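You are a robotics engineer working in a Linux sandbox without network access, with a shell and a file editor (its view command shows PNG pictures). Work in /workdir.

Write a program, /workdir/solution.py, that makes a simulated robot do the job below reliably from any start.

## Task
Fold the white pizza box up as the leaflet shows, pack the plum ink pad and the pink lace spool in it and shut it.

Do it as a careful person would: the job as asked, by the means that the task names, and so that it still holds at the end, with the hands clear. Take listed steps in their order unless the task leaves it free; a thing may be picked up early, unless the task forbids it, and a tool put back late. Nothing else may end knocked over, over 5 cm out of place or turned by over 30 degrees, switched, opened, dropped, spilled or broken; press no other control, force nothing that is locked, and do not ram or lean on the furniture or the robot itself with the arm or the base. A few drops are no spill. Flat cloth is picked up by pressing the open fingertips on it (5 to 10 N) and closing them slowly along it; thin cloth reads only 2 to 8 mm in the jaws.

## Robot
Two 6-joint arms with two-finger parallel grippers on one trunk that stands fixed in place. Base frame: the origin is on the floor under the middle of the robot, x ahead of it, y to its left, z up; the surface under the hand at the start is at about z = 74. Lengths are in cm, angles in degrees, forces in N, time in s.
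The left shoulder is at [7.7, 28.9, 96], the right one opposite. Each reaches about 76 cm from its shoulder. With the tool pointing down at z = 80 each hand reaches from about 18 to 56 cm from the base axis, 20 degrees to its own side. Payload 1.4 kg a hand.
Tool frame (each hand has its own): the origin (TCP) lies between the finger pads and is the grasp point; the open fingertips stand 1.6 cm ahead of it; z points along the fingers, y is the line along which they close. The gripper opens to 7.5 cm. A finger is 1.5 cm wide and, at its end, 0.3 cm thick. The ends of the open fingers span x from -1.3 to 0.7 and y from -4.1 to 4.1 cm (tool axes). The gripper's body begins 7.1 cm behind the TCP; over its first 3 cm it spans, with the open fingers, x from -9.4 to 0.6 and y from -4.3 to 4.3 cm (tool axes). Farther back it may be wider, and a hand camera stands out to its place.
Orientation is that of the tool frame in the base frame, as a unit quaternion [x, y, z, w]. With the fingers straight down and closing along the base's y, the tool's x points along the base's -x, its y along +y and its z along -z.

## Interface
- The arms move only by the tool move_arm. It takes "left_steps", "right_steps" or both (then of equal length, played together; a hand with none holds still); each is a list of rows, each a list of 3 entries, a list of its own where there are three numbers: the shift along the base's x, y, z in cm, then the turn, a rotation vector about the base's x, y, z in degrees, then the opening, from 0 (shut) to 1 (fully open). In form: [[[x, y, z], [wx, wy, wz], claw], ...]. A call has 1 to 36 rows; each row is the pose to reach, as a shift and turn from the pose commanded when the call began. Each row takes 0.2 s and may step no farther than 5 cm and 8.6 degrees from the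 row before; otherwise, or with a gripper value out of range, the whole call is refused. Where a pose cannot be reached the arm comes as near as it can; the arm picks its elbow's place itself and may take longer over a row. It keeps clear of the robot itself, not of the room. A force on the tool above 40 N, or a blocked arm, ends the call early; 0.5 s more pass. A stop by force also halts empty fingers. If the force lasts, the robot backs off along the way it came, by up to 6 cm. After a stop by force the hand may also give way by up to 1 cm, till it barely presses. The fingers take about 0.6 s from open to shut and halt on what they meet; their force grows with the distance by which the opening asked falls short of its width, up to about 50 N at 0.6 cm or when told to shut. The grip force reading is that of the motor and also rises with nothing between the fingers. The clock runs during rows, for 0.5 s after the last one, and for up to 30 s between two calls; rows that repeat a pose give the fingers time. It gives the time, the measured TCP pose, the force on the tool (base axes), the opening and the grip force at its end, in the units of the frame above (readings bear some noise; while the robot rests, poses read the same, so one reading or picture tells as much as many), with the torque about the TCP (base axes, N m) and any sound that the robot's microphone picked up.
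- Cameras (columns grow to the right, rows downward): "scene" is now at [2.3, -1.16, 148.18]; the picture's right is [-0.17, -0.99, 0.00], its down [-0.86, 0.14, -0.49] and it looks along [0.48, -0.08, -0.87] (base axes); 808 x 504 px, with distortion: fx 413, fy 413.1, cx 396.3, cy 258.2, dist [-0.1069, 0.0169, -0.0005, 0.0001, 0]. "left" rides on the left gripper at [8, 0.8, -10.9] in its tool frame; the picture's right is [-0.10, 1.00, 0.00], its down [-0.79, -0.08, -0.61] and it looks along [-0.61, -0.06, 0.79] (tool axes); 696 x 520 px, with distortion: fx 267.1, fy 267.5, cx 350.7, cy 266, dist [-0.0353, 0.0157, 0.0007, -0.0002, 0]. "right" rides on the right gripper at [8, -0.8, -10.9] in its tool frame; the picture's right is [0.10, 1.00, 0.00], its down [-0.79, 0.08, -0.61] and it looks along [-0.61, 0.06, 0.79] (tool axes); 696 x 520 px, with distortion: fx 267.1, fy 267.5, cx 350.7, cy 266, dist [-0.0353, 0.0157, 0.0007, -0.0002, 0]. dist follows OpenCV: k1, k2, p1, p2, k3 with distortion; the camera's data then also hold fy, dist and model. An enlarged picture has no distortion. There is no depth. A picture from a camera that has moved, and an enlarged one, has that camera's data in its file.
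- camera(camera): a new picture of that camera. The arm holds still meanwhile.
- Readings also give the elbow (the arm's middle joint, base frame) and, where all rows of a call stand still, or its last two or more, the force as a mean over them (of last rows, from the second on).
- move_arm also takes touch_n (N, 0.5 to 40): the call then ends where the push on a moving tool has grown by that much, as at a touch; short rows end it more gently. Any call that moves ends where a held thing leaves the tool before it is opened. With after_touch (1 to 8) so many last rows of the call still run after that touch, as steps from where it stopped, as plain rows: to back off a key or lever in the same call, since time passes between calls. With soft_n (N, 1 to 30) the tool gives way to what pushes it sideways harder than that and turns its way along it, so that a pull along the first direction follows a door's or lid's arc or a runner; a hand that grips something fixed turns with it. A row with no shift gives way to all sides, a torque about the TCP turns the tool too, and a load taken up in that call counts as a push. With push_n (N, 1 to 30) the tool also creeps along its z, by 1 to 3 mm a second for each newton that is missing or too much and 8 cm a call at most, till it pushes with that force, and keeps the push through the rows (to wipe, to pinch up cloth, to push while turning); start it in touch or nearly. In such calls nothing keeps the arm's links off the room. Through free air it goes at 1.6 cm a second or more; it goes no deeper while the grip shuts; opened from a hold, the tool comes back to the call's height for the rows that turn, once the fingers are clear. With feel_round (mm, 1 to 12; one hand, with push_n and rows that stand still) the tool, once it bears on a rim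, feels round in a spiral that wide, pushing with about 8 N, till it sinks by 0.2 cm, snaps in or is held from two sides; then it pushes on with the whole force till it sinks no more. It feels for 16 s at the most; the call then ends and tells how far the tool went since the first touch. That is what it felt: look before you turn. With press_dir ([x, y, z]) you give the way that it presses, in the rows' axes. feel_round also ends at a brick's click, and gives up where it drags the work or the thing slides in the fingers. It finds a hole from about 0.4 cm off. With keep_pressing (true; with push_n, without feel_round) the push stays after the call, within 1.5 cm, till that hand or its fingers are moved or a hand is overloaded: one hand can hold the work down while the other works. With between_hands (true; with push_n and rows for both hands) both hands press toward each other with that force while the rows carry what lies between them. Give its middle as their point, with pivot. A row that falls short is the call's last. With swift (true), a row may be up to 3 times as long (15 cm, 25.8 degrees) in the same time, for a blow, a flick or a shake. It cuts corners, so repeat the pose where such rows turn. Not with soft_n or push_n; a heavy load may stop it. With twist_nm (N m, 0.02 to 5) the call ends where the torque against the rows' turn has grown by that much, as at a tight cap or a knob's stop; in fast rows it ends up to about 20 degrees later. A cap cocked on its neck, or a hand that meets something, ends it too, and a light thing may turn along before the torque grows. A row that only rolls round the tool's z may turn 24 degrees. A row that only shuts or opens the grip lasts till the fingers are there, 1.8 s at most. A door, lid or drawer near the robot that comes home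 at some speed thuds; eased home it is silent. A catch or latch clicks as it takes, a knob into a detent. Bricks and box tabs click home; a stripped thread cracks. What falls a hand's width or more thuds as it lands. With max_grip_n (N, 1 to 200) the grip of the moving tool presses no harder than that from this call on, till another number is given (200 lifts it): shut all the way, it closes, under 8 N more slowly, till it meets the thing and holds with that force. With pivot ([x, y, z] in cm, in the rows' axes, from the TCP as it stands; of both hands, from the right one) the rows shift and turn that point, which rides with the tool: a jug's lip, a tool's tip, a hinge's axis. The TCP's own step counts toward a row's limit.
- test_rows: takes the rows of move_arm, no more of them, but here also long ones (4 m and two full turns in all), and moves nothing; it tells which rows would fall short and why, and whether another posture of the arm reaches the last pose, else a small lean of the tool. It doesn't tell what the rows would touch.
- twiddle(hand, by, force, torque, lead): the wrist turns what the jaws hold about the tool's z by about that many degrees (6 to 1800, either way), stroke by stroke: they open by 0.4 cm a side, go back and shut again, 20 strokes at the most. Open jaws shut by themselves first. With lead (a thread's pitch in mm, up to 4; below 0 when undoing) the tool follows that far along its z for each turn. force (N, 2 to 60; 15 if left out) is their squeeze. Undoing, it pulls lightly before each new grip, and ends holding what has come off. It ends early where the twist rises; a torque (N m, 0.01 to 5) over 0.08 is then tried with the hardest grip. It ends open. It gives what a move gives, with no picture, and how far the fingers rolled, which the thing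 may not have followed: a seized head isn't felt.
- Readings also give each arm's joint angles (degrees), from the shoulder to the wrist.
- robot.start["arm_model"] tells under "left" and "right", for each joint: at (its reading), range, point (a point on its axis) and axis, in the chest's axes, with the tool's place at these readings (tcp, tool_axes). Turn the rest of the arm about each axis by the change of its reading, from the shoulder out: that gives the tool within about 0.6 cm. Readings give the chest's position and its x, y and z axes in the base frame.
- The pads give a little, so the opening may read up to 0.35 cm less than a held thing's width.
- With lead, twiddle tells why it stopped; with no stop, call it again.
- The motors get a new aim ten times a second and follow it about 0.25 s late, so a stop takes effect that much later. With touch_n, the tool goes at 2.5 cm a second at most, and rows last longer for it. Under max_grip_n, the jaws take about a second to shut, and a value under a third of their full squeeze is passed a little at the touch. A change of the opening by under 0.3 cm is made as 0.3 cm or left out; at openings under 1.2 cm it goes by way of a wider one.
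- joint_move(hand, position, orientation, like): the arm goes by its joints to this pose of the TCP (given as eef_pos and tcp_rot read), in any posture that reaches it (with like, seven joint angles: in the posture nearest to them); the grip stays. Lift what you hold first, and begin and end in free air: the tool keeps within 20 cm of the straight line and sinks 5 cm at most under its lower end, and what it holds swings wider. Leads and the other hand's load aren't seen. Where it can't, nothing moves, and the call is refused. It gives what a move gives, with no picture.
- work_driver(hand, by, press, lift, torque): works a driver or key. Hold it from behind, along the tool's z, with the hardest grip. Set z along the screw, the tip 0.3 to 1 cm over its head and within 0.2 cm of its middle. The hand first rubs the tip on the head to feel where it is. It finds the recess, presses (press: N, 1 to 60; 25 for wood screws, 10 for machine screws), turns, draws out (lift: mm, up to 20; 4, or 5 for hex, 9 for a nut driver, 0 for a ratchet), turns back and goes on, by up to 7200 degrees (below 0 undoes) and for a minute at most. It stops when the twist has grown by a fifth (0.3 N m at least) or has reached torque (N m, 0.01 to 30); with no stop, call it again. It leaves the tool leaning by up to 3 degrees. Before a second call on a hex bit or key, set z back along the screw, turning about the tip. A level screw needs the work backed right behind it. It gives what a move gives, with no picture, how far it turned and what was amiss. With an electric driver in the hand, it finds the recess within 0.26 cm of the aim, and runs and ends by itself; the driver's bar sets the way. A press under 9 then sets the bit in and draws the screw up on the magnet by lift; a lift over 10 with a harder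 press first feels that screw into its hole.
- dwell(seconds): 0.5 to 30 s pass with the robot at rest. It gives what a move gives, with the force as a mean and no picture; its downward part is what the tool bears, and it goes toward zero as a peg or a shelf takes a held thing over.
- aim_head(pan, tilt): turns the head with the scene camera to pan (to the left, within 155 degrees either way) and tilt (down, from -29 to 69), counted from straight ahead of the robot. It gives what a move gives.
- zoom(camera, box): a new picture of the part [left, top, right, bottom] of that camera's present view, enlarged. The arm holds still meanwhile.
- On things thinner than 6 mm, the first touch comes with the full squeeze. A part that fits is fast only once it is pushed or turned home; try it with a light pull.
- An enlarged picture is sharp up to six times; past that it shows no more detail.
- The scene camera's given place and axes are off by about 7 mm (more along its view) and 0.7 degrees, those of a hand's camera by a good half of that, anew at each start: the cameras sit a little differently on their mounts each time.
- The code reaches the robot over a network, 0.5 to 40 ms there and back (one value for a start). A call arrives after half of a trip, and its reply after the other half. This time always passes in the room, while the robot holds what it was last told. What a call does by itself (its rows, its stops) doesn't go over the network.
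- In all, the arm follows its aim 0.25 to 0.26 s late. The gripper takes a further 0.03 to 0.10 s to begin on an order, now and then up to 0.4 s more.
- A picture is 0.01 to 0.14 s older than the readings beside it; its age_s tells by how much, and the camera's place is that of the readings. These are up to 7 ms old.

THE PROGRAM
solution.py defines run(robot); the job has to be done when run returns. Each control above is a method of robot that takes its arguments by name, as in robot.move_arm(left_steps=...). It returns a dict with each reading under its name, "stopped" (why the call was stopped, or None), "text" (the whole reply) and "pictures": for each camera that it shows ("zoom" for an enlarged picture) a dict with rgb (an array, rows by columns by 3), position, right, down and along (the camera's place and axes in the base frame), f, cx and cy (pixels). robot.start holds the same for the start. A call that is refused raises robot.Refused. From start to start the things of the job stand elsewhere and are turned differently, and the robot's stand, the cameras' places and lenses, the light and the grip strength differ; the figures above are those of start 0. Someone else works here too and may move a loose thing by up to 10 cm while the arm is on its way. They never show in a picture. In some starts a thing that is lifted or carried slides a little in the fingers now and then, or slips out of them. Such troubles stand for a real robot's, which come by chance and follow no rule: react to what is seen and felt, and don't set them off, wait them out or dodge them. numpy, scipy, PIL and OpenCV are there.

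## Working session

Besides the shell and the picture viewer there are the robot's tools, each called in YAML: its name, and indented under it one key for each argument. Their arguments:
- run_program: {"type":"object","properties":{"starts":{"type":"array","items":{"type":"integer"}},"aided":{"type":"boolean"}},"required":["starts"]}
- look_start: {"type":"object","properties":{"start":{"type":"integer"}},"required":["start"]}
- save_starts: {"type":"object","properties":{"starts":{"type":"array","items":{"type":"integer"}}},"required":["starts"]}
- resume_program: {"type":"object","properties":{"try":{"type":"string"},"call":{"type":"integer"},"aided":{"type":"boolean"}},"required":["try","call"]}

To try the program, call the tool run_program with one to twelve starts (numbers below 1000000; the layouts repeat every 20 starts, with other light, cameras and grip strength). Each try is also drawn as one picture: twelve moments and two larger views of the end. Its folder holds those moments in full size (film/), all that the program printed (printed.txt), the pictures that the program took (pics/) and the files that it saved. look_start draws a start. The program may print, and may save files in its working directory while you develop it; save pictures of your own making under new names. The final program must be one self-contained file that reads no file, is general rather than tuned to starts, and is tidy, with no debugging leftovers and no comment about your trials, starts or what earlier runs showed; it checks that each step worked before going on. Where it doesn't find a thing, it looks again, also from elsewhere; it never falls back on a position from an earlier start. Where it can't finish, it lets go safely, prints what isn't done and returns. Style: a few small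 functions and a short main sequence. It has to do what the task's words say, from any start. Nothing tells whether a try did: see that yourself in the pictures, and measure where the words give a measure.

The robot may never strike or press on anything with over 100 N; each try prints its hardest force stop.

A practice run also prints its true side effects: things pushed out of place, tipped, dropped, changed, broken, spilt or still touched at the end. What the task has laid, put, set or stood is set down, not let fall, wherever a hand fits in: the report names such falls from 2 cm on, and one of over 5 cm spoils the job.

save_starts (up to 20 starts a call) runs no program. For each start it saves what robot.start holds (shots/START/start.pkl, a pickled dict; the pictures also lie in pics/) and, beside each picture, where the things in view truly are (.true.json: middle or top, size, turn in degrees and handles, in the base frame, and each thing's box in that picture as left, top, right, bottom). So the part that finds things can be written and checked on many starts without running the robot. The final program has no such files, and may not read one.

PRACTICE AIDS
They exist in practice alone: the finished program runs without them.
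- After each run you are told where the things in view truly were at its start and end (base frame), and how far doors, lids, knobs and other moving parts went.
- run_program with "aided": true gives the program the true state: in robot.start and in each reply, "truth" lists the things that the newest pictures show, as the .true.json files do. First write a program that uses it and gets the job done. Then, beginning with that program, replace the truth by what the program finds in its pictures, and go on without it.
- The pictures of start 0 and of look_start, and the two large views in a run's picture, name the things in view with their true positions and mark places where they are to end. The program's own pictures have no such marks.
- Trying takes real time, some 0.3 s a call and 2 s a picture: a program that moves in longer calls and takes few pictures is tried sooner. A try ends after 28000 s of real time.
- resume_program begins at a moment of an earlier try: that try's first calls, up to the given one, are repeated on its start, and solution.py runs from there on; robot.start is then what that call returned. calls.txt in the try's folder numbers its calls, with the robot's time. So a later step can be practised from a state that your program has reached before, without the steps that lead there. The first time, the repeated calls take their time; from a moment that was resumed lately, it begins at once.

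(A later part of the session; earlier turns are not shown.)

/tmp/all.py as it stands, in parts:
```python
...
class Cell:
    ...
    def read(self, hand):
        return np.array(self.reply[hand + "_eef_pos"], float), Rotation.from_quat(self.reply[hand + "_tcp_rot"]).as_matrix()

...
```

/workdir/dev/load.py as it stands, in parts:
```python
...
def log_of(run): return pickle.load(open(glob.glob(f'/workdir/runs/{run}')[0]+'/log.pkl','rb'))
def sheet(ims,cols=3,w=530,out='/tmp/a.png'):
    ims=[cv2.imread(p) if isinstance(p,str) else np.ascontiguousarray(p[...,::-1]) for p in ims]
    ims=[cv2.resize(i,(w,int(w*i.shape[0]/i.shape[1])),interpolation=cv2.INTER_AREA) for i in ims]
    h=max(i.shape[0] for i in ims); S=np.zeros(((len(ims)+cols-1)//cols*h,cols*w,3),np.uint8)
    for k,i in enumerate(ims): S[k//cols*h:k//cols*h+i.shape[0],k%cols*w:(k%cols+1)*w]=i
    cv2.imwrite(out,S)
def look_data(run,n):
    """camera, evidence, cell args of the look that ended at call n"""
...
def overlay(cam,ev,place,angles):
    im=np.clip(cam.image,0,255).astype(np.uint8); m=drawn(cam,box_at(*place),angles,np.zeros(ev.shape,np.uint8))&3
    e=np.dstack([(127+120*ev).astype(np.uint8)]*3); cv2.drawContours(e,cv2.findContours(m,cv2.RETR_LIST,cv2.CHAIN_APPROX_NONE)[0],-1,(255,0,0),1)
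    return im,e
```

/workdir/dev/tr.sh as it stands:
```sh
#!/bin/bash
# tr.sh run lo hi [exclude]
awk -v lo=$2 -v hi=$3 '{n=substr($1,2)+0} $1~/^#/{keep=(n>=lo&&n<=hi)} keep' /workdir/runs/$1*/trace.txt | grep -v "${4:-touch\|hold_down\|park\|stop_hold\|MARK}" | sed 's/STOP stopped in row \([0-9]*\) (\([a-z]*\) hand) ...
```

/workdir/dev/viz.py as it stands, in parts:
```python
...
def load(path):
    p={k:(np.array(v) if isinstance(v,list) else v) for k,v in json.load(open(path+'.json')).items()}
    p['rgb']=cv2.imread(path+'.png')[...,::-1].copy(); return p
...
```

run_program:
  starts: [26,21]
  aided: true

```text
start 26: the program ran to its end; ended at 526 s after 281 calls; force stops 1, the hardest at 45 N; side effects: none; picture: runs/088_start26/film.png
truly, at the start (base frame, cm): white pizza box middle [51.2, 12.3, 74.1], turned -169.0 degrees; plum ink pad middle [57.1, 42.5, 74.8], turned -116.0 degrees; white pizza box inside top [51.2, 12.2, 74.3], turned -169.0 degrees; pink lace spool middle [50.6, -30.6, 74.9], turned -113.0 degrees; white pizza box right front ear middle [38.3, 20.5, 74.1], turned to -0.0 degrees (shut 90.0, open 0.0); white pizza box right side middle [40.3, 10.2, 74.1], turned to 0.0 degrees (shut 90.0, open 0.0); white pizza box wall top middle [48.6, 25.2, 74.1], turned to -0.0 degrees (shut 90.0, open 0.0); white pizza box front wall middle [49.1, 22.5, 74.1], turned to -0.0 degrees (shut 90.0, open 0.0); white pizza box inner wall middle [48.1, 27.8, 74.1], turned to 0.0 degrees (shut 90.0, open 0.0); white pizza box right back ear middle [42.3, 0.1, 74.1], turned to 0.0 degrees (shut 90.0, open 0.0); white pizza box left front ear middle [59.9, 24.8, 74.1], turned to -0.0 degrees (shut 90.0, open 0.0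); white pizza box back wall middle [53.2, 2.2, 74.1], turned to -0.0 degrees (shut 90.0, open 0.0); white pizza box left side middle [62.0, 14.5, 74.1], turned to 0.0 degrees (shut 90.0, open 0.0); white pizza box right lid wing middle [45.3, -9.7, 74.1], turned to 0.0 degrees (shut 90.0, open 0.0); white pizza box left back ear middle [64.0, 4.4, 74.1], turned to 0.0 degrees (shut 90.0, open 0.0); white pizza box lid middle [55.1, -7.4, 74.1], turned to 0.0 degrees (shut 90.0, open 0.0)
truly, at the end (base frame, cm): white pizza box middle [34.1, 7.2, 74.2], turned 179.0 degrees; plum ink pad middle [57.1, 42.5, 74.8], turned -116.0 degrees; white pizza box inside top [34.1, 7.0, 74.3], turned 179.0 degrees; pink lace spool middle [50.6, -30.6, 74.9], turned -113.0 degrees; white pizza box inner wall middle [34.5, 23.0, 74.2], turned to 0.0 degrees (shut 90.0, open 0.0); white pizza box lid flap middle [33.5, -22.3, 74.2], turned to 0.1 degrees (shut 90.0, open 0.0); white pizza box wall top middle [34.4, 20.3, 74.2], turned to -0.0 degrees (shut 90.0, open 0.0); white pizza box right front ear middle [23.7, 17.9, 75.5], turned to -0.1 degrees (shut 90.0, open 0.0); white pizza box front wall middle [34.4, 17.5, 74.2], turned to 0.0 degrees (shut 90.0, open 0.0); white pizza box left front ear middle [44.1, 17.5, 76.3], turned to 0.1 degrees (shut 90.0, open 0.0); white pizza box lid middle [33.7, -12.9, 74.1], turned to 0.0 degrees (shut 90.0, open 0.0); white pizza box right lid wing middle [23.6, -13.0, 74.2], turned to 1.2 degrees (shut 90.0, open 0.0); white pizza box left lid wing middle [43.7, -13.4, 74.3], turned to 4.2 degrees (shut 90.0, open 0.0); white pizza box right side middle [23.5, 7.4, 75.5], turned to 34.0 degrees (shut 90.0, open 0.0); white pizza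 box left side middle [43.9, 7.0, 76.3], turned to 62.7 degrees (shut 90.0, open 0.0)
truly, parts that move: white pizza box right front ear turns from 90 (shut) to 0 (open) degrees: -0 at the start, -0.1 to -0 on the way, -0.1 at the end; white pizza box right side turns from 90 (shut) to 0 (open) degrees: 0 at the start, 0 to 64.8 on the way, 34 at the end; white pizza box wall top turns from 90 (shut) to 0 (open) degrees: -0 at the start, -0 to -0 on the way, -0 at the end; white pizza box front wall turns from 90 (shut) to 0 (open) degrees: -0 at the start, -0 to 1 on the way, 0 at the end; white pizza box inner wall turns from 90 (shut) to 0 (open) degrees: 0 at the start, 0 to 0 on the way, 0 at the end; white pizza box right back ear turns from 90 (shut) to 0 (open) degrees: 0 at the start, 0 to 1 on the way, 0.7 at the end; white pizza box left front ear turns from 90 (shut) to 0 (open) degrees: -0 at the start, -0.2 to 0.1 on the way, 0.1 at the end; white pizza box back wall turns from 90 (shut) to 0 (open) degrees: -0 at the start, -0 to 12.4 on the way, -0 at the end
UNFINISHED stand the far side up 281

start 21: the program ran to its end; ended at 564 s after 272 calls; force stops 0; side effects: none; picture: runs/088_start21/film.png
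truly, at the start (base frame, cm): white pizza box middle [31.8, -0.9, 74.1], turned -158.0 degrees; plum ink pad middle [32.3, 28.0, 74.8], turned -97.0 degrees; white pizza box inside top [31.9, -1.1, 74.3], turned -158.0 degrees; pink lace spool middle [35.2, -39.3, 74.9], turned -55.0 degrees; white pizza box wall top middle [27.0, 11.2, 74.1], turned to -0.0 degrees (shut 90.0, open 0.0); white pizza box front wall middle [28.0, 8.6, 74.1], turned to -0.0 degrees (shut 90.0, open 0.0); white pizza box inner wall middle [25.9, 13.7, 74.1], turned to 0.0 degrees (shut 90.0, open 0.0); white pizza box left front ear middle [38.2, 12.9, 74.1], turned to -0.0 degrees (shut 90.0, open 0.0); white pizza box right lid wing middle [30.1, -23.7, 74.1], turned to 0.0 degrees (shut 90.0, open 0.0); white pizza box lid middle [39.3, -19.6, 74.1], turned to 0.0 degrees (shut 90.0, open 0.0); white pizza box right back ear middle [25.4, -14.6, 74.1], turned to 0.0 degrees (shut 90.0, open 0.0); white pizza box left side middle [42.1, 3.2, 74.1], turned to 0.0 degrees (shut 90.0, open 0.0); white pizza box lid flap middle [42.8, -28.3, 74.1], turned to 0.0 degrees (shut 90.0, open 0.0); white pizza box back wall middle [35.7, -10.5, 74.1], turned to -0.0 degrees (shut 90.0, open 0.0); white pizza box right front ear middle [17.6, 4.7, 74.1], turned to -0.0 degrees (shut 90.0, open 0.0); white pizza box left lid wing middle [48.7, -16.2, 74.1], turned to 0.0 degrees (shut 90.0, open 0.0)
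truly, at the end (base frame, cm): white pizza box middle [41.2, 21.3, 74.2], turned 159.0 degrees; plum ink pad middle [26.3, 36.1, 74.8], turned -90.0 degrees; white pizza box inside top [41.2, 21.2, 74.3], turned 159.0 degrees; pink lace spool middle [35.2, -39.3, 74.9], turned -55.0 degrees; white pizza box right front ear middle [35.0, 34.9, 75.4], turned to -0.1 degrees (shut 90.0, open 0.0); white pizza box right side middle [31.2, 25.2, 75.4], turned to 31.5 degrees (shut 90.0, open 0.0); white pizza box wall top middle [45.9, 33.5, 74.2], turned to -0.0 degrees (shut 90.0, open 0.0); white pizza box inner wall middle [46.9, 36.0, 74.2], turned to -0.0 degrees (shut 90.0, open 0.0); white pizza box front wall middle [44.9, 31.0, 74.2], turned to 0.0 degrees (shut 90.0, open 0.0); pink t-shirt middle [51.6, 45.7, 76.2], its own corners (two of the hem, then the upper outer ends) [[53.8, 40.6, 74.3], [50.9, 46.1, 74.2], [57.7, 48.9, 74.1], [41.0, 41.0, 74.1]], the middle of its top edge [48.0, 50.2, 74.2], 22% lying open; white pizza box right back ear middle [27.6, 15.5, 75.4], turned to 0.6 degrees (shut 90.0, open 0.0); white pizza box left front ear middle [54.7, 26.9, 76.3], turned to -34.0 degrees (shut 90.0, open 0.0); white pizza box left side middle [49.6, 18.1, 76.5], turned to 81.9 degrees (shut 90.0, open 0.0); white pizza box back wall middle [37.5, 11.7, 74.2], turned to -0.0 degrees (shut 90.0, open 0.0); white pizza box right lid wing middle [24.5, 5.8, 74.2], turned to 1.1 degrees (shut 90.0, open 0.0); white pizza box left back ear middle [47.7, 8.5, 76.3], turned to -37.2 degrees (shut 90.0, open 0.0)
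truly, parts that move: white pizza box wall top turns from 90 (shut) to 0 (open) degrees: -0 at the start, -0 to -0 on the way, -0 at the end; white pizza box front wall turns from 90 (shut) to 0 (open) degrees: -0 at the start, -0 to 1.1 on the way, 0 at the end; white pizza box inner wall turns from 90 (shut) to 0 (open) degrees: 0 at the start, 0 to 0 on the way, -0 at the end; white pizza box left front ear turns from 90 (shut) to 0 (open) degrees: -0 at the start, -70 to 0.1 on the way, -34 at the end; white pizza box right lid wing turns from 90 (shut) to 0 (open) degrees: 0 at the start, 0 to 4.5 on the way, 1.1 at the end; white pizza box lid turns from 90 (shut) to 0 (open) degrees: 0 at the start, -0.1 to 13 on the way, -0 at the end; white pizza box right back ear turns from 90 (shut) to 0 (open) degrees: 0 at the start, 0 to 1.3 on the way, 0.6 at the end; white pizza box left side turns from 90 (shut) to 0 (open) degrees: 0 at the start, 0 to 158.1 on the way, 81.9 at the end
UNFINISHED stand the near side up 272
```

```bash
cd /workdir && for r in 088_start26 088_start21; do echo $r; grep "==\|Stopped\|STOP" runs/$r/trace.txt | cut -c1-200; done
```

```text
088_start26
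== find the flat box #0-7
== measure the left arm #7-37
== measure the right arm #37-67
== move the plum ink pad out of the way #67-68
== move the pink lace spool out of the way #68-69
#96 drag<make_room STOP stopped in row 10 (right hand): the force on the tool passed its limit at 45 N (the readings are from after th []
Stopped: stopped in row 10 (right hand): the force on the tool passed
== crease the near side #69-138 at [48. 8. 26.] near=10/9
== crease the far side #138-172 at [47. 10. 19.] far=9/9
#242 raise_side STOP ['left hand out of reach, approached as far as the arm can: row 2 (row 2: the arm would meet the other arm; short by 0.5 cm and 1.0 degrees)']
Stopped: out of reach
#243 withdraw STOP ['left hand out of reach, approached as far as the arm can: row 5 (row 5: the arm would meet the other arm; short by 2.1 cm and 0.0 degrees)']
Stopped: out of reach
#244 park<withdraw STOP ['left hand out of reach, approached as far as the arm can: row 1 (row 1: the arm would meet the other arm; short by 3.2 cm and 4.0 degrees)']
Stopped: out of reach
Stopped: the box does not look as it should
Stopped: the box does not look as it should
Stopped: the box does not look as it should
== stand the far side up #172-279 at [34. 8. -1.] far=63/63
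088_start21
== find the flat box #0-7
== measure the left arm #7-37
== measure the right arm #37-67
== move the plum ink pad out of the way #67-80
== move the pink lace spool out of the way #80-81
== crease the near side #81-101 at [33. 0. 22.] near=7
#133 lift_edge<crease_side STOP ["right hand out of reach, approached as far as the arm can: row 23 (row 23: the arm would meet the robot's body; short by 0.7 cm and 0.0 degrees)"]
Stopped: out of reach
== crease the far side #101-155 at [36. 3. 13.] far=14
== stand the far side up #155-194 at [32. 3. 5.] far=94
#228 raise_side STOP ['right hand out of reach, approached as far as the arm can: row 32 (row 32: the arm would meet the other arm; short by 1.5 cm and 1.0 degrees)']
Stopped: out of reach
#229 withdraw STOP ['right hand out of reach, approached as far as the arm can: row 5 (row 5: the arm would meet the other arm; short by 2.2 cm and 0.0 degrees)']
Stopped: out of reach
#230 park<withdraw STOP ['right hand out of reach, approached as far as the arm can: row 1 (row 1: the arm would meet the other arm; short by 2.8 cm and 2.0 degrees)']
Stopped: out of reach
#231 withdraw STOP ['left hand out of reach, approached as far as the arm can: row 12 (row 12: joint 4 at its end (1 is at the shoulder); short by 0.7 cm and 0.0 degrees)']
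Stopped: out of reach
#239 raise_side STOP ['right hand out of reach, approached as far as the arm can: row 1 (row 1: the arm would meet the other arm; short by 1.6 cm and 1.0 degrees)']
Stopped: out of reach
#240 withdraw STOP ['right hand out of reach, approached as far as the arm can: row 5 (row 5: the arm would meet the other arm; short by 2.0 cm and 0.0 degrees)']
Stopped: out of reach
#243 withdraw STOP ['left hand out of reach, approached as far as the arm can: row 12 (row 12: joint 4 at its end (1 is at the shoulder); short by 0.6 cm and 0.0 degrees)']
Stopped: out of reach
#251 raise_side STOP ['right hand out of reach, approached as far as the arm can: row 30 (row 30: the arm would meet the other arm; short by 2.3 cm and 2.0 degrees)']
Stopped: out of reach
#252 withdraw STOP ['right hand out of reach, approached as far as the arm can: row 5 (row 5: the arm would meet the other arm; short by 2.0 cm and 0.0 degrees)']
Stopped: out of reach
#255 withdraw STOP ['left hand out of reach, approached as far as the arm can: row 12 (row 12: joint 4 at its end (1 is at the shoulder); short by 0.9 cm and 0.0 degrees)']
Stopped: out of reach
#263 raise_side STOP ['right hand out of reach, approached as far as the arm can: row 30 (row 30: the arm would meet the other arm; short by 1.3 cm and 1.0 degrees)']
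Stopped: out of reach
#264 withdraw STOP ['right hand out of reach, approached as far as the arm can: row 5 (row 5: the arm would meet the other arm; short by 2.2 cm and 0.0 degrees)']
Stopped: out of reach
#267 withdraw STOP ['left hand out of reach, approached as far as the arm can: row 13 (row 13: joint 4 at its end (1 is at the shoulder); short by 1.8 cm and 0.0 degrees)']
Stopped: out of reach
== stand the near side up #194-270 at [43. 22. -21.] near=30/32
```

View /workdir/runs/088_start21/film.png

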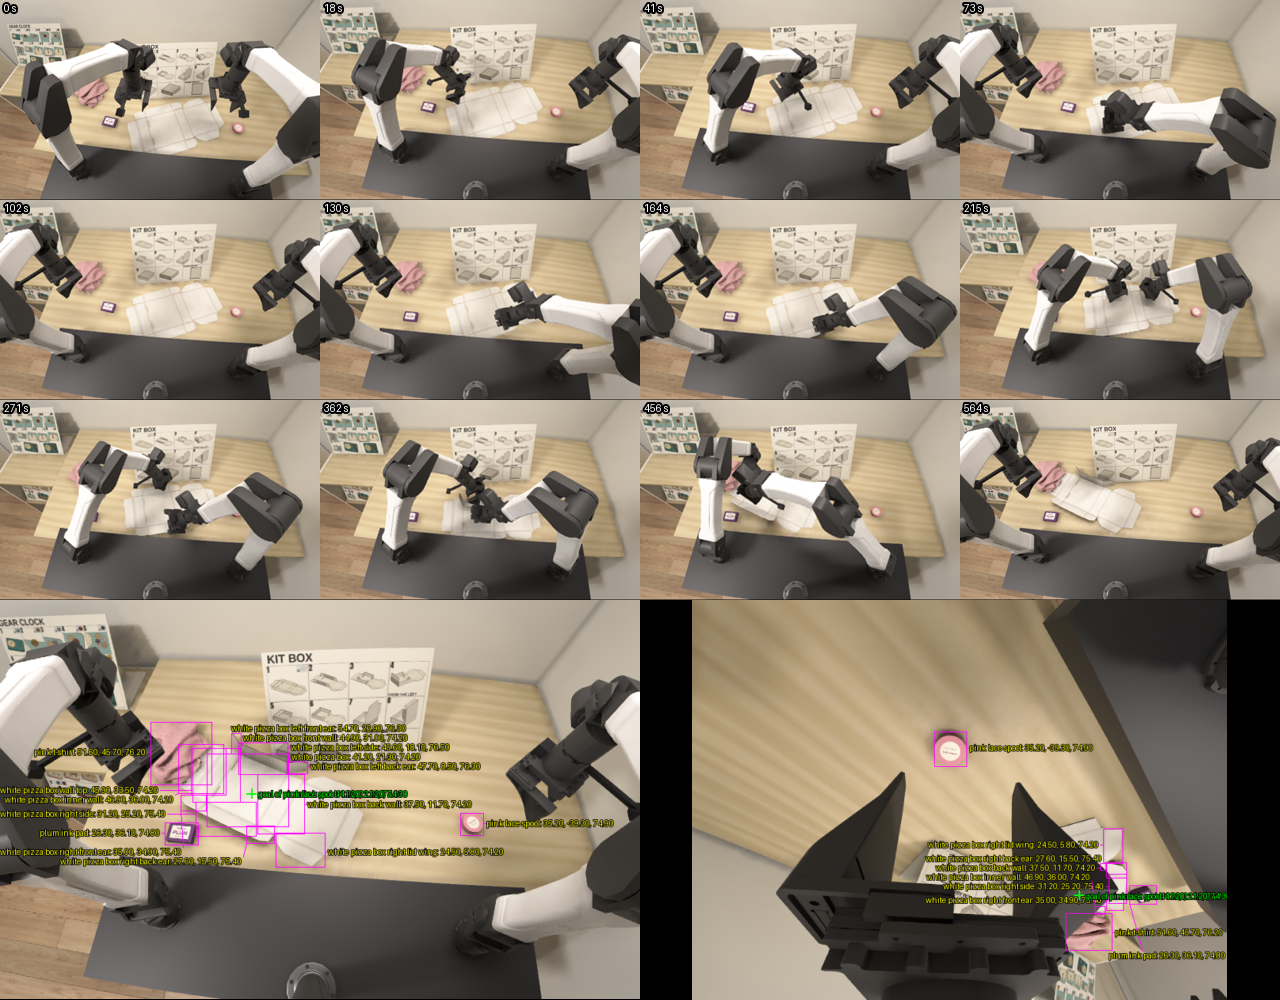

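```bash
cd /workdir && dev/tr.sh 088_start21 155 240 "touch\|park\|MARK"; echo; dev/tr.sh 088_start26 69 136 "park\|MARK\|hold_down\|lift_edge"
```

```text
#155 look [35.8 2.5 12.6] [1.4 0.9 -0.4] fit 1.00 near=33 far=14
== crease the far side #101-155 at [36 3 13.] far=14
#156 drag<make_room L[3.24 5.53 10.78]|2 w1.2 R[3.23 -15.51 10.66]|1 w0.0 [34.4 1.6 13 0 ]
#157 look [35.9 2.5 12.4] [1.5 0.9 -0.6] fit 1.00
#158 drag<make_room L[3.19 5.38 2.52]|2 w0.0 R[3.21 -15.42 2.92]|3 w0.0 [34.4 1.6 13 0 ]
#165 drag<make_room L[-0.59 5.96 1.89]|8 w0.0 R[-4.43 -14.58 1.87]|9 w0.0 [30.4 1.7 5 0 ]
#166 drag<make_room L[-0.52 5.98 10.35]|3 w0.0 R[-3.6 -14.72 10.76]|2 w0.0 [30.4 1.7 5 0 ]
#168 look [31.8 2.6 4.9] [1.4 0.9 -0.1] fit 1.00
#169 hold_down<raise_side R[-1.94 -0.47 10.69]|3 w0.0 [30.4 1.7 5 0 ] F[ 1.4 3.2 -5.3]
#170 look [31.8 2.6 4.7] [1.4 0.9 -0.3] fit 1.00
#171 hold_down<raise_side R[-1.89 -0.63 2 ]|2 w0.0 [30.4 1.7 5 0 ] F[ 4.8 10.1 -18.1]
#172 hold_down<raise_side R[-1.94 -1.07 1.5 ]|25 w0.0 [30.4 1.7 5 0 ] F[ 7.8 3.9 -26.8]
#173 hold_down<raise_side R[-1.97 -1.09 1.58]|14 w0.0 [30.4 1.7 5 0 ] F[ 5.6 -0.1 -18.9]
#174 raise_side L[15 0.6 4.28]|3 w0.9 [30.4 1.7 5 0 ] F[0.1 0 0.2]
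#175 raise_side L[13.27 0.75 4.45]|9 w3.8 [30.1 1.5 5 0 ] far=51 F[-9.8 1.2 1.5]
#177 raise_side L[14.69 0.63 2.68]|4 w0.0 [30.1 1.5 5 0 ] far=25 F[-0 -0.1 -0.3]
#178 raise_side L[12.26 0.82 4.59]|8 w7.5 [30.1 1.5 5 0 ] far=96 F[-3.4 0.4 0.3]
#179 raise_side L[11.74 0.83 5 ]|3 w7.5 [30.1 1.5 5 0 ] far=100 F[-4.6 2.6 5.6]
#180 raise_side L[11.18 0.37 5.33]|3 w7.5 [30.1 1.5 5 0 ] far=108 F[-4.5 0.3 3.5]
#181 raise_side L[10.66 0.4 5.17]|4 w7.5 [30.1 1.5 5 0 ] far=115 F[-4.4 -0.9 -1.3]
#182 raise_side L[9.91 0.6 4.62]|2 w7.5 [30.1 1.5 5 0 ] far=126 F[-3.8 -0.9 -4.8]
#183 raise_side L[9.3 0.77 3.85]|9 w7.5 [30.1 1.5 5 0 ] far=137 ffe=-4 fbe=-4 F[-3.1 -0.2 -6.2]
#184 raise_side L[9.16 0.78 3.63]|11 w7.5 [30.1 1.5 5 0 ] far=140 ffe=-11 fbe=-11 F[ -2.5 -2.2 -11.1]
#185 raise_side L[8.92 0.89 3.24]|13 w7.5 [30.1 1.5 5 0 ] far=145 ffe=-22 fbe=-22 F[ -2 -0 -12.5]
#186 raise_side L[8.8 0.89 3.03]|16 w7.5 [30.1 1.5 5 0 ] far=148 ffe=-31 fbe=-31 F[ -1.6 -1.4 -16 ]
#187 raise_side L[8.67 0.95 2.77]|13 w7.5 [30.1 1.5 5 0 ] far=152 ffe=-48 fbe=-48 F[ -0.9 0.5 -15.7]
#189 raise_side L[14.5 0.67 10.42]|4 w7.5 [30.1 1.5 5 0 ] far=94 ffe=-38 fbe=-38 F[-0.6 3 5.6]
#191 let_go<stop_holding<raise_ R[-1.87 -0.48 2.66]|4 w0.0 [30.2 1.6 5 0 ]
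#192 let_go<stop_holding<raise_ R[-1.82 -0.62 10.44]|3 w0.0 [30.2 1.6 5 0 ]
#194 look [31.7 2.6 4.7] [1.5 1 -0.3] fit 1.00 far=94 ffe=-40/-38 fbe=-40
== stand the far side up #155-194 at [32 3 5.] far=94
#195 drag<make_room L[1.89 5.81 10.55]|1 w1.1 R[1.92 -15.37 10.81]|1 w0.0 [30.2 1.6 5 0 ]
#196 look [31.6 2.6 4.9] [1.4 1 -0.1] fit 1.00
#197 drag<make_room L[2.07 5.71 2.81]|3 w0.0 R[1.98 -14.9 2.68]|2 w0.0 [30.2 1.6 5 0 ]
#204 drag<make_room L[17.87 21.26 1.63]|4 w0.0 R[7.09 3.44 1.93]|8 w0.0 [38.8 18.4 -11 0 ] far=82 ffe=-34
#205 drag<make_room L[17.3 21.37 10.38]|2 w0.0 R[7.06 3.15 10.64]|5 w0.0 [38.7 18.4 -11 0 ]
#208 look [40.2 19.3 -10.9] [1.5 0.9 0.1] fit 1.00
#209 drag<make_room L[-2.12 5.71 10.67]|1 w0.0 R[-2.76 -14.92 10.93]|3 w0.0 [38.7 18.4 -11 0 ]
#210 look [40.2 19.3 -10.9] [1.5 0.9 0.1] fit 1.00
#211 drag<make_room L[-2.05 5.73 2.57]|2 w0.0 R[-2.63 -14.62 2.86]|3 w0.0 [38.7 18.4 -11 0 ]
#220 drag<make_room L[1.84 10.51 1.78]|9 w0.0 R[-3.89 -9.89 1.86]|6 w0.0 [41.2 21.7 -21 0 ]
#221 drag<make_room L[0.81 9.73 10.36]|3 w0.0 R[-3.82 -10.11 10.55]|6 w0.0 [41.1 21.6 -20 0 ]
#223 look [42.6 22.5 -20.4] [1.5 0.9 -0.4] fit 1.00
#224 hold_down<raise_side L[1.97 0.39 10.54]|4 w0.7 [41.1 21.6 -20 0 ] F[-0.1 0.2 0.4]
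#225 look [42.5 22.5 -20.4] [1.4 0.9 -0.4] fit 0.99
#226 hold_down<raise_side L[1.9 0.31 1.84]|2 w0.0 [41.1 21.6 -20 0 ] F[-0.2 -0 -0.5]
#227 hold_down<raise_side L[1.46 0.53 1.4 ]|19 w0.0 [41.1 21.7 -20 0 ] F[ -6 0.9 -17.4]
#228 raise_side R[-8.28 -2.97 10.93]|5 w0.3 [41.1 21.7 -20 0 ]
#228 raise_side STOP ['right hand out of reach, approached as far as the arm can: row 32 (row 32: the arm would meet the other arm; short by 1.5 cm an
Stopped: out of reach
#229 withdraw R[-8.33 -2.9 10.94]|1 w2.3 [41.1 21.7 -20 0 ]
#229 withdraw STOP ['right hand out of reach, approached as far as the arm can: row 5 (row 5: the arm would meet the other arm; short by 2.2 cm and 0.
Stopped: out of reach
Stopped: out of reach
#231 withdraw L[2.58 4.75 11.55]|3 w2.0 [41.2 21.6 -21 0 ]
#231 withdraw STOP ['left hand out of reach, approached as far as the arm can: row 12 (row 12: joint 4 at its end (1 is at the shoulder); short by 0.7
Stopped: out of reach
#234 look [42.6 22.6 -20.6] [1.4 1 0.4] fit 0.98 near=33/32
#235 hold_down<raise_side L[0.88 0.84 11 ]|10 w2.2 [41.2 21.6 -21 0 ] F[ 1.4 -3.7 -6.8]
#236 look [42.6 22.6 -20.6] [1.4 1 0.4] fit 0.98
#237 hold_down<raise_side L[1.87 0.36 2.01]|2 w0.0 [41.2 21.6 -21 0 ] F[-0.3 -1.2 -3.3]
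#238 hold_down<raise_side L[1.37 0.65 1.48]|18 w0.0 [41.2 21.6 -21 0 ] F[ -6 -0.1 -19.1]
#239 raise_side R[-8.24 -3.33 10.71]|2 w0.4 [41.2 21.6 -21 0 ]
#239 raise_side STOP ['right hand out of reach, approached as far as the arm can: row 1 (row 1: the arm would meet the other arm; short by 1.6 cm and 
Stopped: out of reach
#240 withdraw R[-8.23 -3.3 10.72]|2 w2.4 [41.2 21.6 -21 0 ]
#240 withdraw STOP ['right hand out of reach, approached as far as the arm can: row 5 (row 5: the arm would meet the other arm; short by 2.0 cm and 0.
Stopped: out of reach

#70 drag<make_room L[-3.7 5 10.68]|3 w0.0 R[-3.51 -15.87 10.7 ]|1 w0.0 [51.2 12.3 11 0 ]
#71 look [51.3 12.8 11.5] [0.1 0.5 0.5] fit 1.00
#72 drag<make_room L[-3.67 5.02 2.8 ]|3 w0.0 R[-3.34 -15.72 2.81]|2 w0.0 [51.2 12.3 11 0 ]
#73 touch<drag<make_room L[-3.74 5.05 1.91]|5 w0.0 [51.2 12.3 11 0 ]
#74 touch<drag<make_room L[-3.76 5.04 1.89]|4 w0.0 [51.2 12.3 11 0 ]
#75 touch<drag<make_room L[-3.74 5.07 1.8 ]|9 w0.0 [51.2 12.3 11 0 ]
#76 touch<drag<make_room L[-3.74 5.09 1.76]|14 w0.0 [51.2 12.3 11 0 ]
touch left -0.01
#77 touch<drag<make_room R[-3.36 -15.75 2.1 ]|2 w0.0 [51.2 12.3 11 0 ]
#78 touch<drag<make_room R[-3.37 -15.78 2.01]|4 w0.0 [51.2 12.3 11 0 ]
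#79 touch<drag<make_room R[-3.39 -15.73 1.97]|8 w0.0 [51.2 12.3 11 0 ]
#80 touch<drag<make_room R[-3.41 -15.71 1.94]|8 w0.0 [51.2 12.3 11 0 ]
touch right -0.13
#81 drag<make_room L[-9.11 0.39 1.9 ]|4 w0.0 R[-2.91 -19.59 1.86]|9 w0.0 [49.1 9.1 21 0 ]
#82 drag<make_room L[-9.3 0.64 10.47]|2 w0.0 R[-3.03 -19.35 10.49]|5 w0.0 [49.1 9.1 21 0 ]
#84 look [49.3 9.6 21.5] [0.2 0.5 0.5] fit 1.00
#85 drag<make_room L[-3.9 5.6 10.62]|2 w0.0 R[-6.9 -15.7 9.67]|4 w0.0 [49.1 9.1 21 0 ]
#86 look [49.3 9.6 21.5] [0.2 0.5 0.5] fit 1.00
#87 drag<make_room L[-3.64 5.45 2.78]|4 w0.0 R[-5.71 -15.46 2.52]|2 w0.0 [49.1 9.1 21 0 ]
#88 touch<drag<make_room L[-3.74 5.67 1.96]|2 w0.0 [49.1 9.1 21 0 ]
#89 touch<drag<make_room L[-3.76 5.65 1.89]|7 w0.0 [49.1 9.1 21 0 ]
#90 touch<drag<make_room L[-3.77 5.66 1.78]|13 w0.0 [49.1 9.1 21 0 ]
touch left 0.05
#91 touch<drag<make_room R[-5.44 -15.42 1.9 ]|4 w0.0 [49.1 9.1 21 0 ]
#92 touch<drag<make_room R[-5.44 -15.42 1.87]|5 w0.0 [49.1 9.1 21 0 ]
#93 touch<drag<make_room R[-5.44 -15.43 1.83]|7 w0.0 [49.1 9.1 21 0 ]
#94 touch<drag<make_room R[-5.45 -15.44 1.79]|8 w0.0 [49.1 9.1 21 0 ]
#95 touch<drag<make_room R[-5.48 -15.48 1.74]|11 w0.0 [49.1 9.1 21 0 ]
touch right 0.21
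#96 drag<make_room L[-4.02 5.47 1.98]|3 w0.0 R[-5.15 -15.24 3.7 ]|4 w0.0 [49.1 9.1 21 0 ]
#96 drag<make_room STOP stopped in row 10 (right hand): the force on the tool passed its limit at 45 N (the readings are from after th []
Stopped: stopped in row 10 (right hand): the force on the tool passed
#97 withdraw R[-6.33 -15.8 13.5 ]|3 w2.0 [49.1 9.1 21 0 ]
#100 withdraw L[-6.14 8.84 13.5 ]|3 w2.0 [48.7 8.9 22 0 ]
#103 look [48.9 9.4 22.2] [0.2 0.5 0.2] fit 1.00 near=-1/0
#104 drag<make_room L[-3.79 5.22 10.53]|3 w0.0 R[-3.66 -15.79 10.73]|9 w0.0 [48.7 8.9 22 0 ]
#105 look [48.9 9.4 22.2] [0.2 0.5 0.2] fit 1.00
#106 drag<make_room L[-3.82 5.13 2.75]|3 w0.0 R[-3.45 -15.77 2.89]|1 w0.0 [48.7 8.9 22 0 ]
#107 touch<drag<make_room L[-3.81 5.19 2 ]|4 w0.0 [48.7 8.9 22 0 ]
#108 touch<drag<make_room L[-3.82 5.22 1.91]|6 w0.0 [48.7 8.9 22 0 ]
#109 touch<drag<make_room L[-3.81 5.22 1.88]|9 w0.0 [48.7 8.9 22 0 ]
touch left -0.10
#110 touch<drag<make_room R[-3.45 -15.8 2.1 ]|7 w0.0 [48.7 8.9 22 0 ]
#111 touch<drag<make_room R[-3.46 -15.78 2.06]|9 w0.0 [48.7 8.9 22 0 ]
#112 touch<drag<make_room R[-3.51 -15.73 2.03]|8 w0.0 [48.7 8.9 22 0 ]
#113 touch<drag<make_room R[-3.53 -15.68 1.99]|9 w0.0 [48.7 8.9 22 0 ]
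#114 touch<drag<make_room R[-3.54 -15.63 1.93]|14 w0.0 [48.7 8.9 22 0 ]
touch right -0.22
#115 drag<make_room L[-5.94 4.01 1.84]|7 w0.0 R[-3.61 -16.78 1.81]|7 w0.0 [48 7.9 25 0 ]
#116 drag<make_room L[-5.8 4.2 10.2]|2 w0.0 R[-3.48 -16.75 10.24]|5 w0.0 [48 7.9 25 0 ]
#118 look [48.3 8.3 25.5] [0.3 0.4 0.5] fit 1.00
#120 look [48.3 8.3 25.5] [0.3 0.4 0.5] fit 1.00
touch left 0.11
#135 let_go<stop_holding<crease R[-10.01 -4.27 2.4 ]|3 w0.0 [48.1 8 26 0 ] near=9
#136 let_go<stop_holding<crease R[-9.96 -4.35 10.49]|4 w0.0 [48.1 8 26 0 ]
```

```bash
cd /workdir && dev/tr.sh 088_start26 172 281 "touch\|park\|MARK"
```

```text
#172 look [46.6 9.7 19 ] [0.2 0.5 -0 ] fit 1.00 near=34/34 far=9/9
== crease the far side #138-172 at [47 10 19.] far=9/9
#173 drag<make_room L[-3.79 4.99 10.6 ]|4 w0.0 R[-3.74 -15.5 10.68]|3 w0.0 [46.4 9.2 19 0 ]
#174 look [46.6 9.6 19 ] [0.2 0.4 -0 ] fit 1.00
#175 drag<make_room L[-3.84 4.89 2.62]|2 w0.0 R[-3.57 -15.46 2.76]|2 w0.0 [46.4 9.2 19 0 ]
#183 drag<make_room L[-7.95 1.15 1.85]|9 w0.0 R[-13.93 -18.48 1.83]|5 w0.0 [42.9 3.8 6 0 ]
#184 drag<make_room L[-7.59 1.04 10.46]|2 w0.0 R[-13.61 -18.64 10.47]|4 w0.0 [42.9 3.8 6 0 ]
#186 look [43.2 4.3 6 ] [0.3 0.5 0 ] fit 1.00
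#187 drag<make_room L[-2 5.89 10.64]|3 w0.0 R[-2.33 -15.01 10.65]|4 w0.0 [42.9 3.8 6 0 ]
#188 look [43.2 4.3 6 ] [0.3 0.5 0 ] fit 1.00
#189 drag<make_room L[-1.94 5.83 2.86]|2 w0.0 R[-2.36 -14.98 2.88]|2 w0.0 [42.9 3.8 6 0 ]
#197 drag<make_room L[-2.98 10.87 1.89]|5 w0.0 R[-6.54 -9.6 1.9 ]|7 w0.0 [41 7.6 0 0 ]
#198 drag<make_room L[-2.56 10.45 10.49]|2 w0.0 R[-6.87 -9.85 10.54]|3 w0.0 [41 7.6 0 0 ]
#200 look [41.3 8 0.1] [0.3 0.4 0.1] fit 1.00
#201 drag<make_room L[-1.33 5.1 10.59]|6 w0.0 R[-1.36 -15.73 10.68]|3 w0.0 [41 7.6 0 0 ]
#202 look [41.3 8 0.1] [0.3 0.4 0.1] fit 1.00
#203 drag<make_room L[-1.3 4.98 2.78]|2 w0.0 R[-1.32 -15.66 2.85]|2 w0.0 [41 7.6 0 0 ]
#212 drag<make_room L[-1.8 -0.71 1.82]|9 w0.0 R[-4.28 -20.82 1.91]|2 w0.0 [40 3 -5 0.]
#213 drag<make_room L[-1.52 -0.35 10.48]|1 w0.0 R[-4.44 -20.72 10.62]|4 w0.0 [40 3 -5 0.]
#215 look [40.4 3.5 -5.1] [0.4 0.5 -0.1] fit 1.00
#216 drag<make_room L[-0.73 5.77 10.87]|3 w0.0 R[-0.94 -14.98 10.7 ]|6 w0.0 [40 3 -5 0.]
#217 look [40.3 3.5 -5.1] [0.3 0.5 -0.1] fit 1.00
#218 drag<make_room L[-0.76 5.78 2.81]|2 w0.0 R[-0.89 -14.98 2.82]|2 w0.0 [40 3 -5 0.]
#227 drag<make_room L[-1.31 10.87 1.91]|6 w0.0 R[-3.29 -9.63 1.84]|6 w0.0 [39.5 7.2 -8 0 ]
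#228 drag<make_room L[-1.17 10.82 10.4 ]|3 w0.0 R[-3.35 -9.91 10.3 ]|2 w0.0 [39.5 7.2 -8 0 ]
#230 look [39.8 7.6 -8.2] [0.3 0.4 -0.2] fit 1.00
#231 hold_down<raise_side R[-1.84 -0.72 10.58]|6 w0.0 [39.5 7.2 -8 0 ] F[ 0.5 2.1 -2.9]
#232 look [39.8 7.7 -8.2] [0.3 0.5 -0.2] fit 1.00
#233 hold_down<raise_side R[-1.7 -0.49 1.85]|6 w0.0 [39.6 7.3 -8 0 ] F[ 0.3 1.5 -2.6]
#234 hold_down<raise_side R[-1.48 -0.94 1.44]|23 w0.0 [39.6 7.3 -8 0 ] F[ 5.2 -0.2 -19.2]
#235 raise_side L[14.87 0.87 4.47]|1 w0.0 [39.6 7.3 -8 0 ] F[ 1 -1.9 -3.4]
#236 raise_side L[13.16 0.64 5.18]|11 w3.7 [39.6 7.3 -8 0 ] far=62 F[-9.3 -0.5 -2.5]
#238 raise_side L[14.52 0.66 3.15]|8 w0.0 [39.6 7.3 -8 0 ] far=25 F[ 0 -0.2 -1.4]
#239 raise_side L[12.35 0.64 4.63]|10 w7.4 [39.6 7.3 -8 0 ] far=101 F[-3.6 0.7 0.5]
#240 raise_side L[12.09 0.66 5.23]|12 w7.4 [39.6 7.3 -8 0 ] far=102 F[-4.8 1.5 3 ]
#241 raise_side L[11.69 0.61 5.39]|9 w7.4 [39.6 7.3 -8 0 ] far=108 F[-5.3 0.4 2.7]
#242 raise_side L[11.19 0.66 5.6 ]|5 w7.4 [39.6 7.3 -8 0 ] far=113
#242 raise_side STOP ['left hand out of reach, approached as far as the arm can: row 2 (row 2: the arm would meet the other arm; short by 0.5 cm and 1
Stopped: out of reach
#243 withdraw L[11.12 0.68 5.56]|4 w7.4 [39.6 7.3 -8 0 ]
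#243 withdraw STOP ['left hand out of reach, approached as far as the arm can: row 5 (row 5: the arm would meet the other arm; short by 2.1 cm and 0.0
Stopped: out of reach
Stopped: out of reach
#245 withdraw R[-2.43 -5.11 13.75]|2 w2.0 [34.2 7.2 -1 0 ] far=65
#248 look [34.5 7.6 -1.1] [0.3 0.4 -0.1] fit 1.00 far=63/64
#249 drag<make_room L[0.44 5.01 10.36]|3 w0.0 R[2.2 -15.78 10.68]|2 w0.0 [34.1 7.2 -1 0 ] far=63
Stopped: the box does not look as it should
#253 look [34.5 7.6 -1.1] [0.4 0.4 -0.1] fit 0.52
#254 withdraw [34.1 7.2 -1 0 ]
#256 withdraw [34.1 7.2 -1 0 ]
#259 look [34.5 7.6 -1.1] [0.4 0.4 -0.1] fit 1.00 far=63/63
#260 drag<make_room L[2.42 5.05 10.66]|4 w0.0 R[2.45 -15.86 10.72]|1 w0.0 [34.1 7.2 -1 0 ]
Stopped: the box does not look as it should
#264 look [34.5 7.6 -1.1] [0.4 0.4 -0.1] fit 0.58
#265 withdraw [34.1 7.2 -1 0 ]
#267 withdraw [34.1 7.2 -1 0 ]
#269 look [34.5 7.6 -1.1] [0.4 0.4 -0.1] fit 1.00 far=63/63
#270 drag<make_room L[2.46 4.99 10.54]|1 w0.0 R[2.35 -15.73 10.78]|2 w0.0 [34.1 7.2 -1 0 ]
Stopped: the box does not look as it should
#274 look [34.5 7.6 -1.1] [0.4 0.4 -0.1] fit 0.57
#275 withdraw [34.1 7.2 -1 0 ]
#277 withdraw [34.1 7.2 -1 0 ]
#279 look [34.5 7.6 -1.1] [0.4 0.4 -0.1] fit 1.00 far=63/63
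== stand the far side up #172-279 at [34 8 -1.] far=63/63
calls 281 real 654s
```

```bash
cd /workdir && cat > /tmp/t.py <<'E'
__name__='x'
exec(open('/workdir/dev/load.py').read())
for run in ('088_start21','088_start26'):
    log,looks=log_of(run)
    for n,c,w,aim,r in log:
        if 'out of reach' in r['text']:
            print(n,[l for l in r['text'].split('\n') if 'out of reach' in l or 'command' in l]); 
            if n>229: break
ims=[]
for n in (248,250,253):
    cam,ev,args,out,r=look_data('088_start26',n); print(n,out)
    ims+=overlay(cam,ev,out[0],{**args[1],**out[1]})
sheet(ims,2,640)
E
python3 /tmp/t.py
```

```text
133 ["right hand out of reach, approached as far as the arm can: row 23 (row 23: the arm would meet the robot's body; short by 0.7 cm and 0.0 degrees)"]
228 ['right hand out of reach, approached as far as the arm can: row 32 (row 32: the arm would meet the other arm; short by 1.5 cm and 1.0 degrees)']
229 ['right hand out of reach, approached as far as the arm can: row 5 (row 5: the arm would meet the other arm; short by 2.2 cm and 0.0 degrees)']
230 ['right hand out of reach, approached as far as the arm can: row 1 (row 1: the arm would meet the other arm; short by 2.8 cm and 2.0 degrees)']
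242 ['left hand out of reach, approached as far as the arm can: row 2 (row 2: the arm would meet the other arm; short by 0.5 cm and 1.0 degrees)']
248 (array([34.46,  7.64, -1.08]), {'far': np.float64(63.199999999999974)}, np.float32(0.9977434))
250 (array([34.51,  7.59, -1.08]), {}, np.float32(0.65719706))
253 (array([34.48,  7.62, -1.08]), {}, np.float32(0.5246354))
```

View /tmp/a.png

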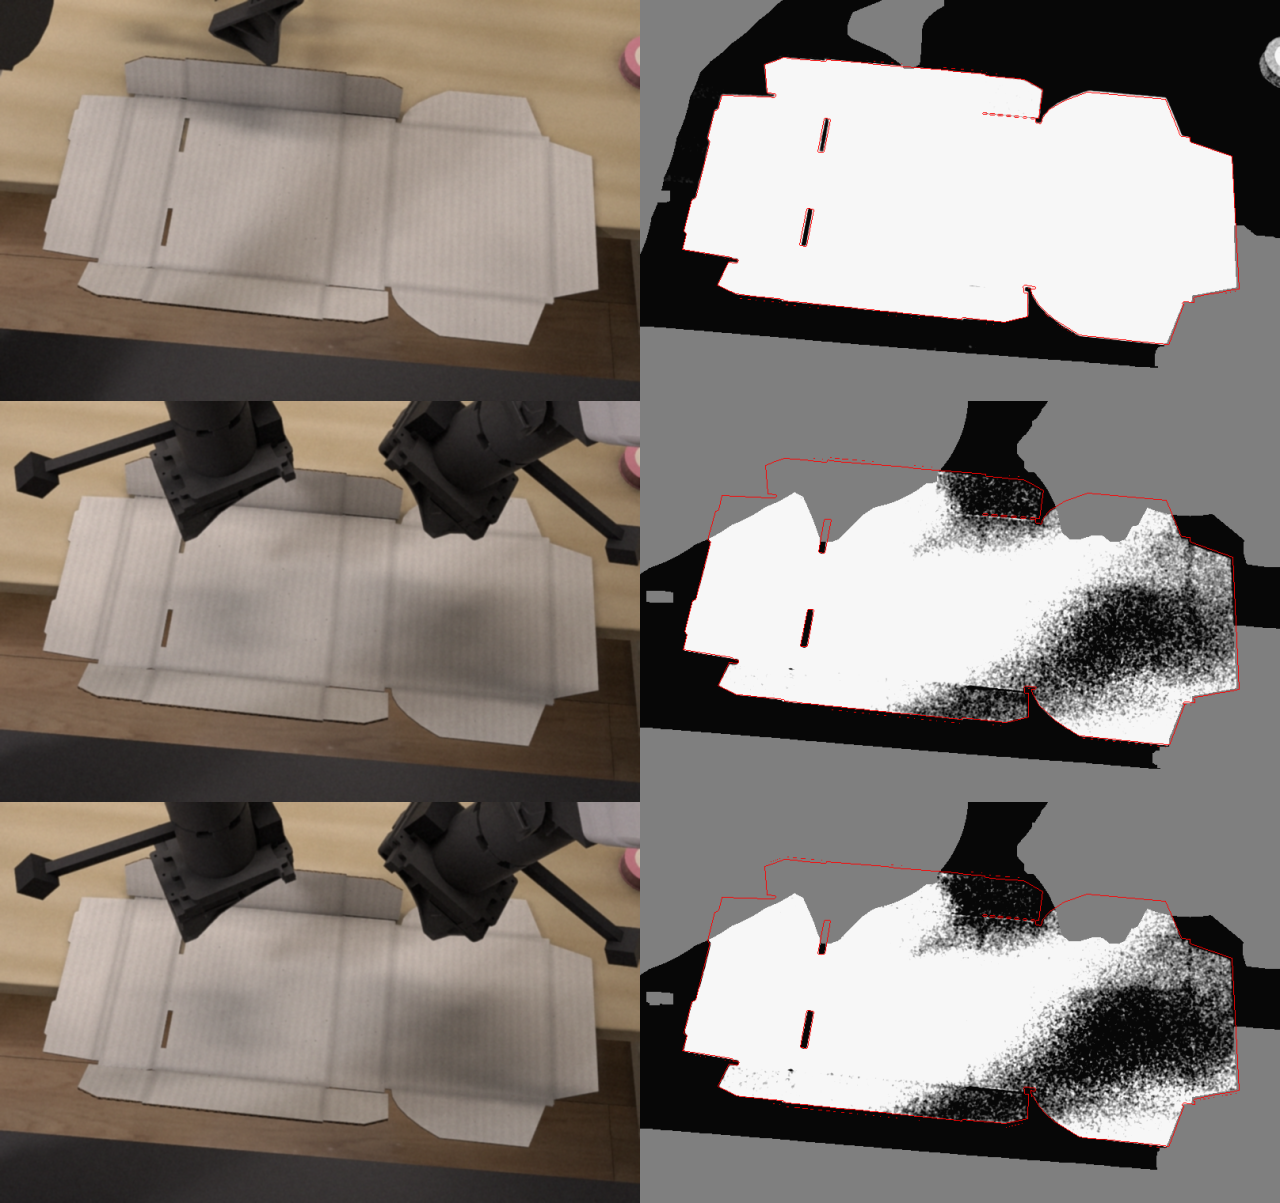

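```bash
cd /workdir && cat > /tmp/t.py <<'E'
__name__='x'
exec(open('/workdir/dev/load.py').read())
def levels(cam,hidden):
    whiteness = cam.whiteness()
    near_grey = whiteness[~hidden & (whiteness > 0.7) & (whiteness < 1.15)][::7]
    level = np.percentile(near_grey, (20, 97)).mean()
    for _ in range(4):
        wood, card = np.median(near_grey[near_grey < level]), np.percentile(near_grey[near_grey >= level], 60)
        level = wood + 0.45 * (card - wood)
    return wood,card,(near_grey<level).mean()
for run in ('088_start21','088_start26','084_start23','083_start24'):
    log,looks=log_of(run); L=[]
    for l in looks[::2]:
        cam,ev,args,out,r=look_data(run,l[0]); L.append(levels(cam,ev==0))
    L=np.array(L); print(run); print((L.T*100).round().astype(int))
E
python3 /tmp/t.py
```

```text
088_start21
[[81 81 81 81 81 81 81 80 80 81 80 81 79 81 81]
 [98 98 98 98 99 99 99 99 99 98 98 98 95 98 98]
 [44 45 45 42 39 40 39 39 43 45 49 40 40 40 40]]
088_start26
[[74 74 73 73 73 73 73 73 73 73 73 73 72 87 87 73 72 87 87 87 73]
 [90 90 90 90 90 90 91 90 91 91 91 91 92 92 92 91 92 92 92 92 91]
 [54 54 56 52 55 54 48 49 41 43 43 47 39 38 43 40 30 41 41 42 40]]
084_start23
[[81 81 82 82 82 82 82 82 82 82 82 82 82 82 82 82 82 82 82 82 82 82 82 82 82 81 82 82 82 81 81 81 81 81 81]
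 [99 99 99 99 99 99 99 99 99 99 99 99 99 99 99 99 99 99 99 99 99 99 99 99 99 99 99 99 99 99 99 98 99 99 98]
 [45 44 49 49 49 49 52 56 44 51 61 59 54 54 56 54 56 59 59 61 55 52 51 58 51 55 44 55 54 50 58 44 53 54 53]]
083_start24
[[75 75 75 75 75 75 75 75 75 75 75 75 75 75 75 75 75 75 75 75 76 75 75 74 75 75 75 75 75 75 75 76 76 76 76 75 75 76]
 [93 93 93 93 93 93 93 93 93 93 93 93 93 93 93 93 93 93 93 92 93 92 92 93 92 93 92 92 92 91 93 92 92 91 91 91 91 92]
 [45 47 43 43 44 51 49 50 51 54 54 53 54 54 54 55 55 57 47 51 56 54 57 54 61 62 64 69 69 65 70 82 83 78 80 76 81 83]]
```

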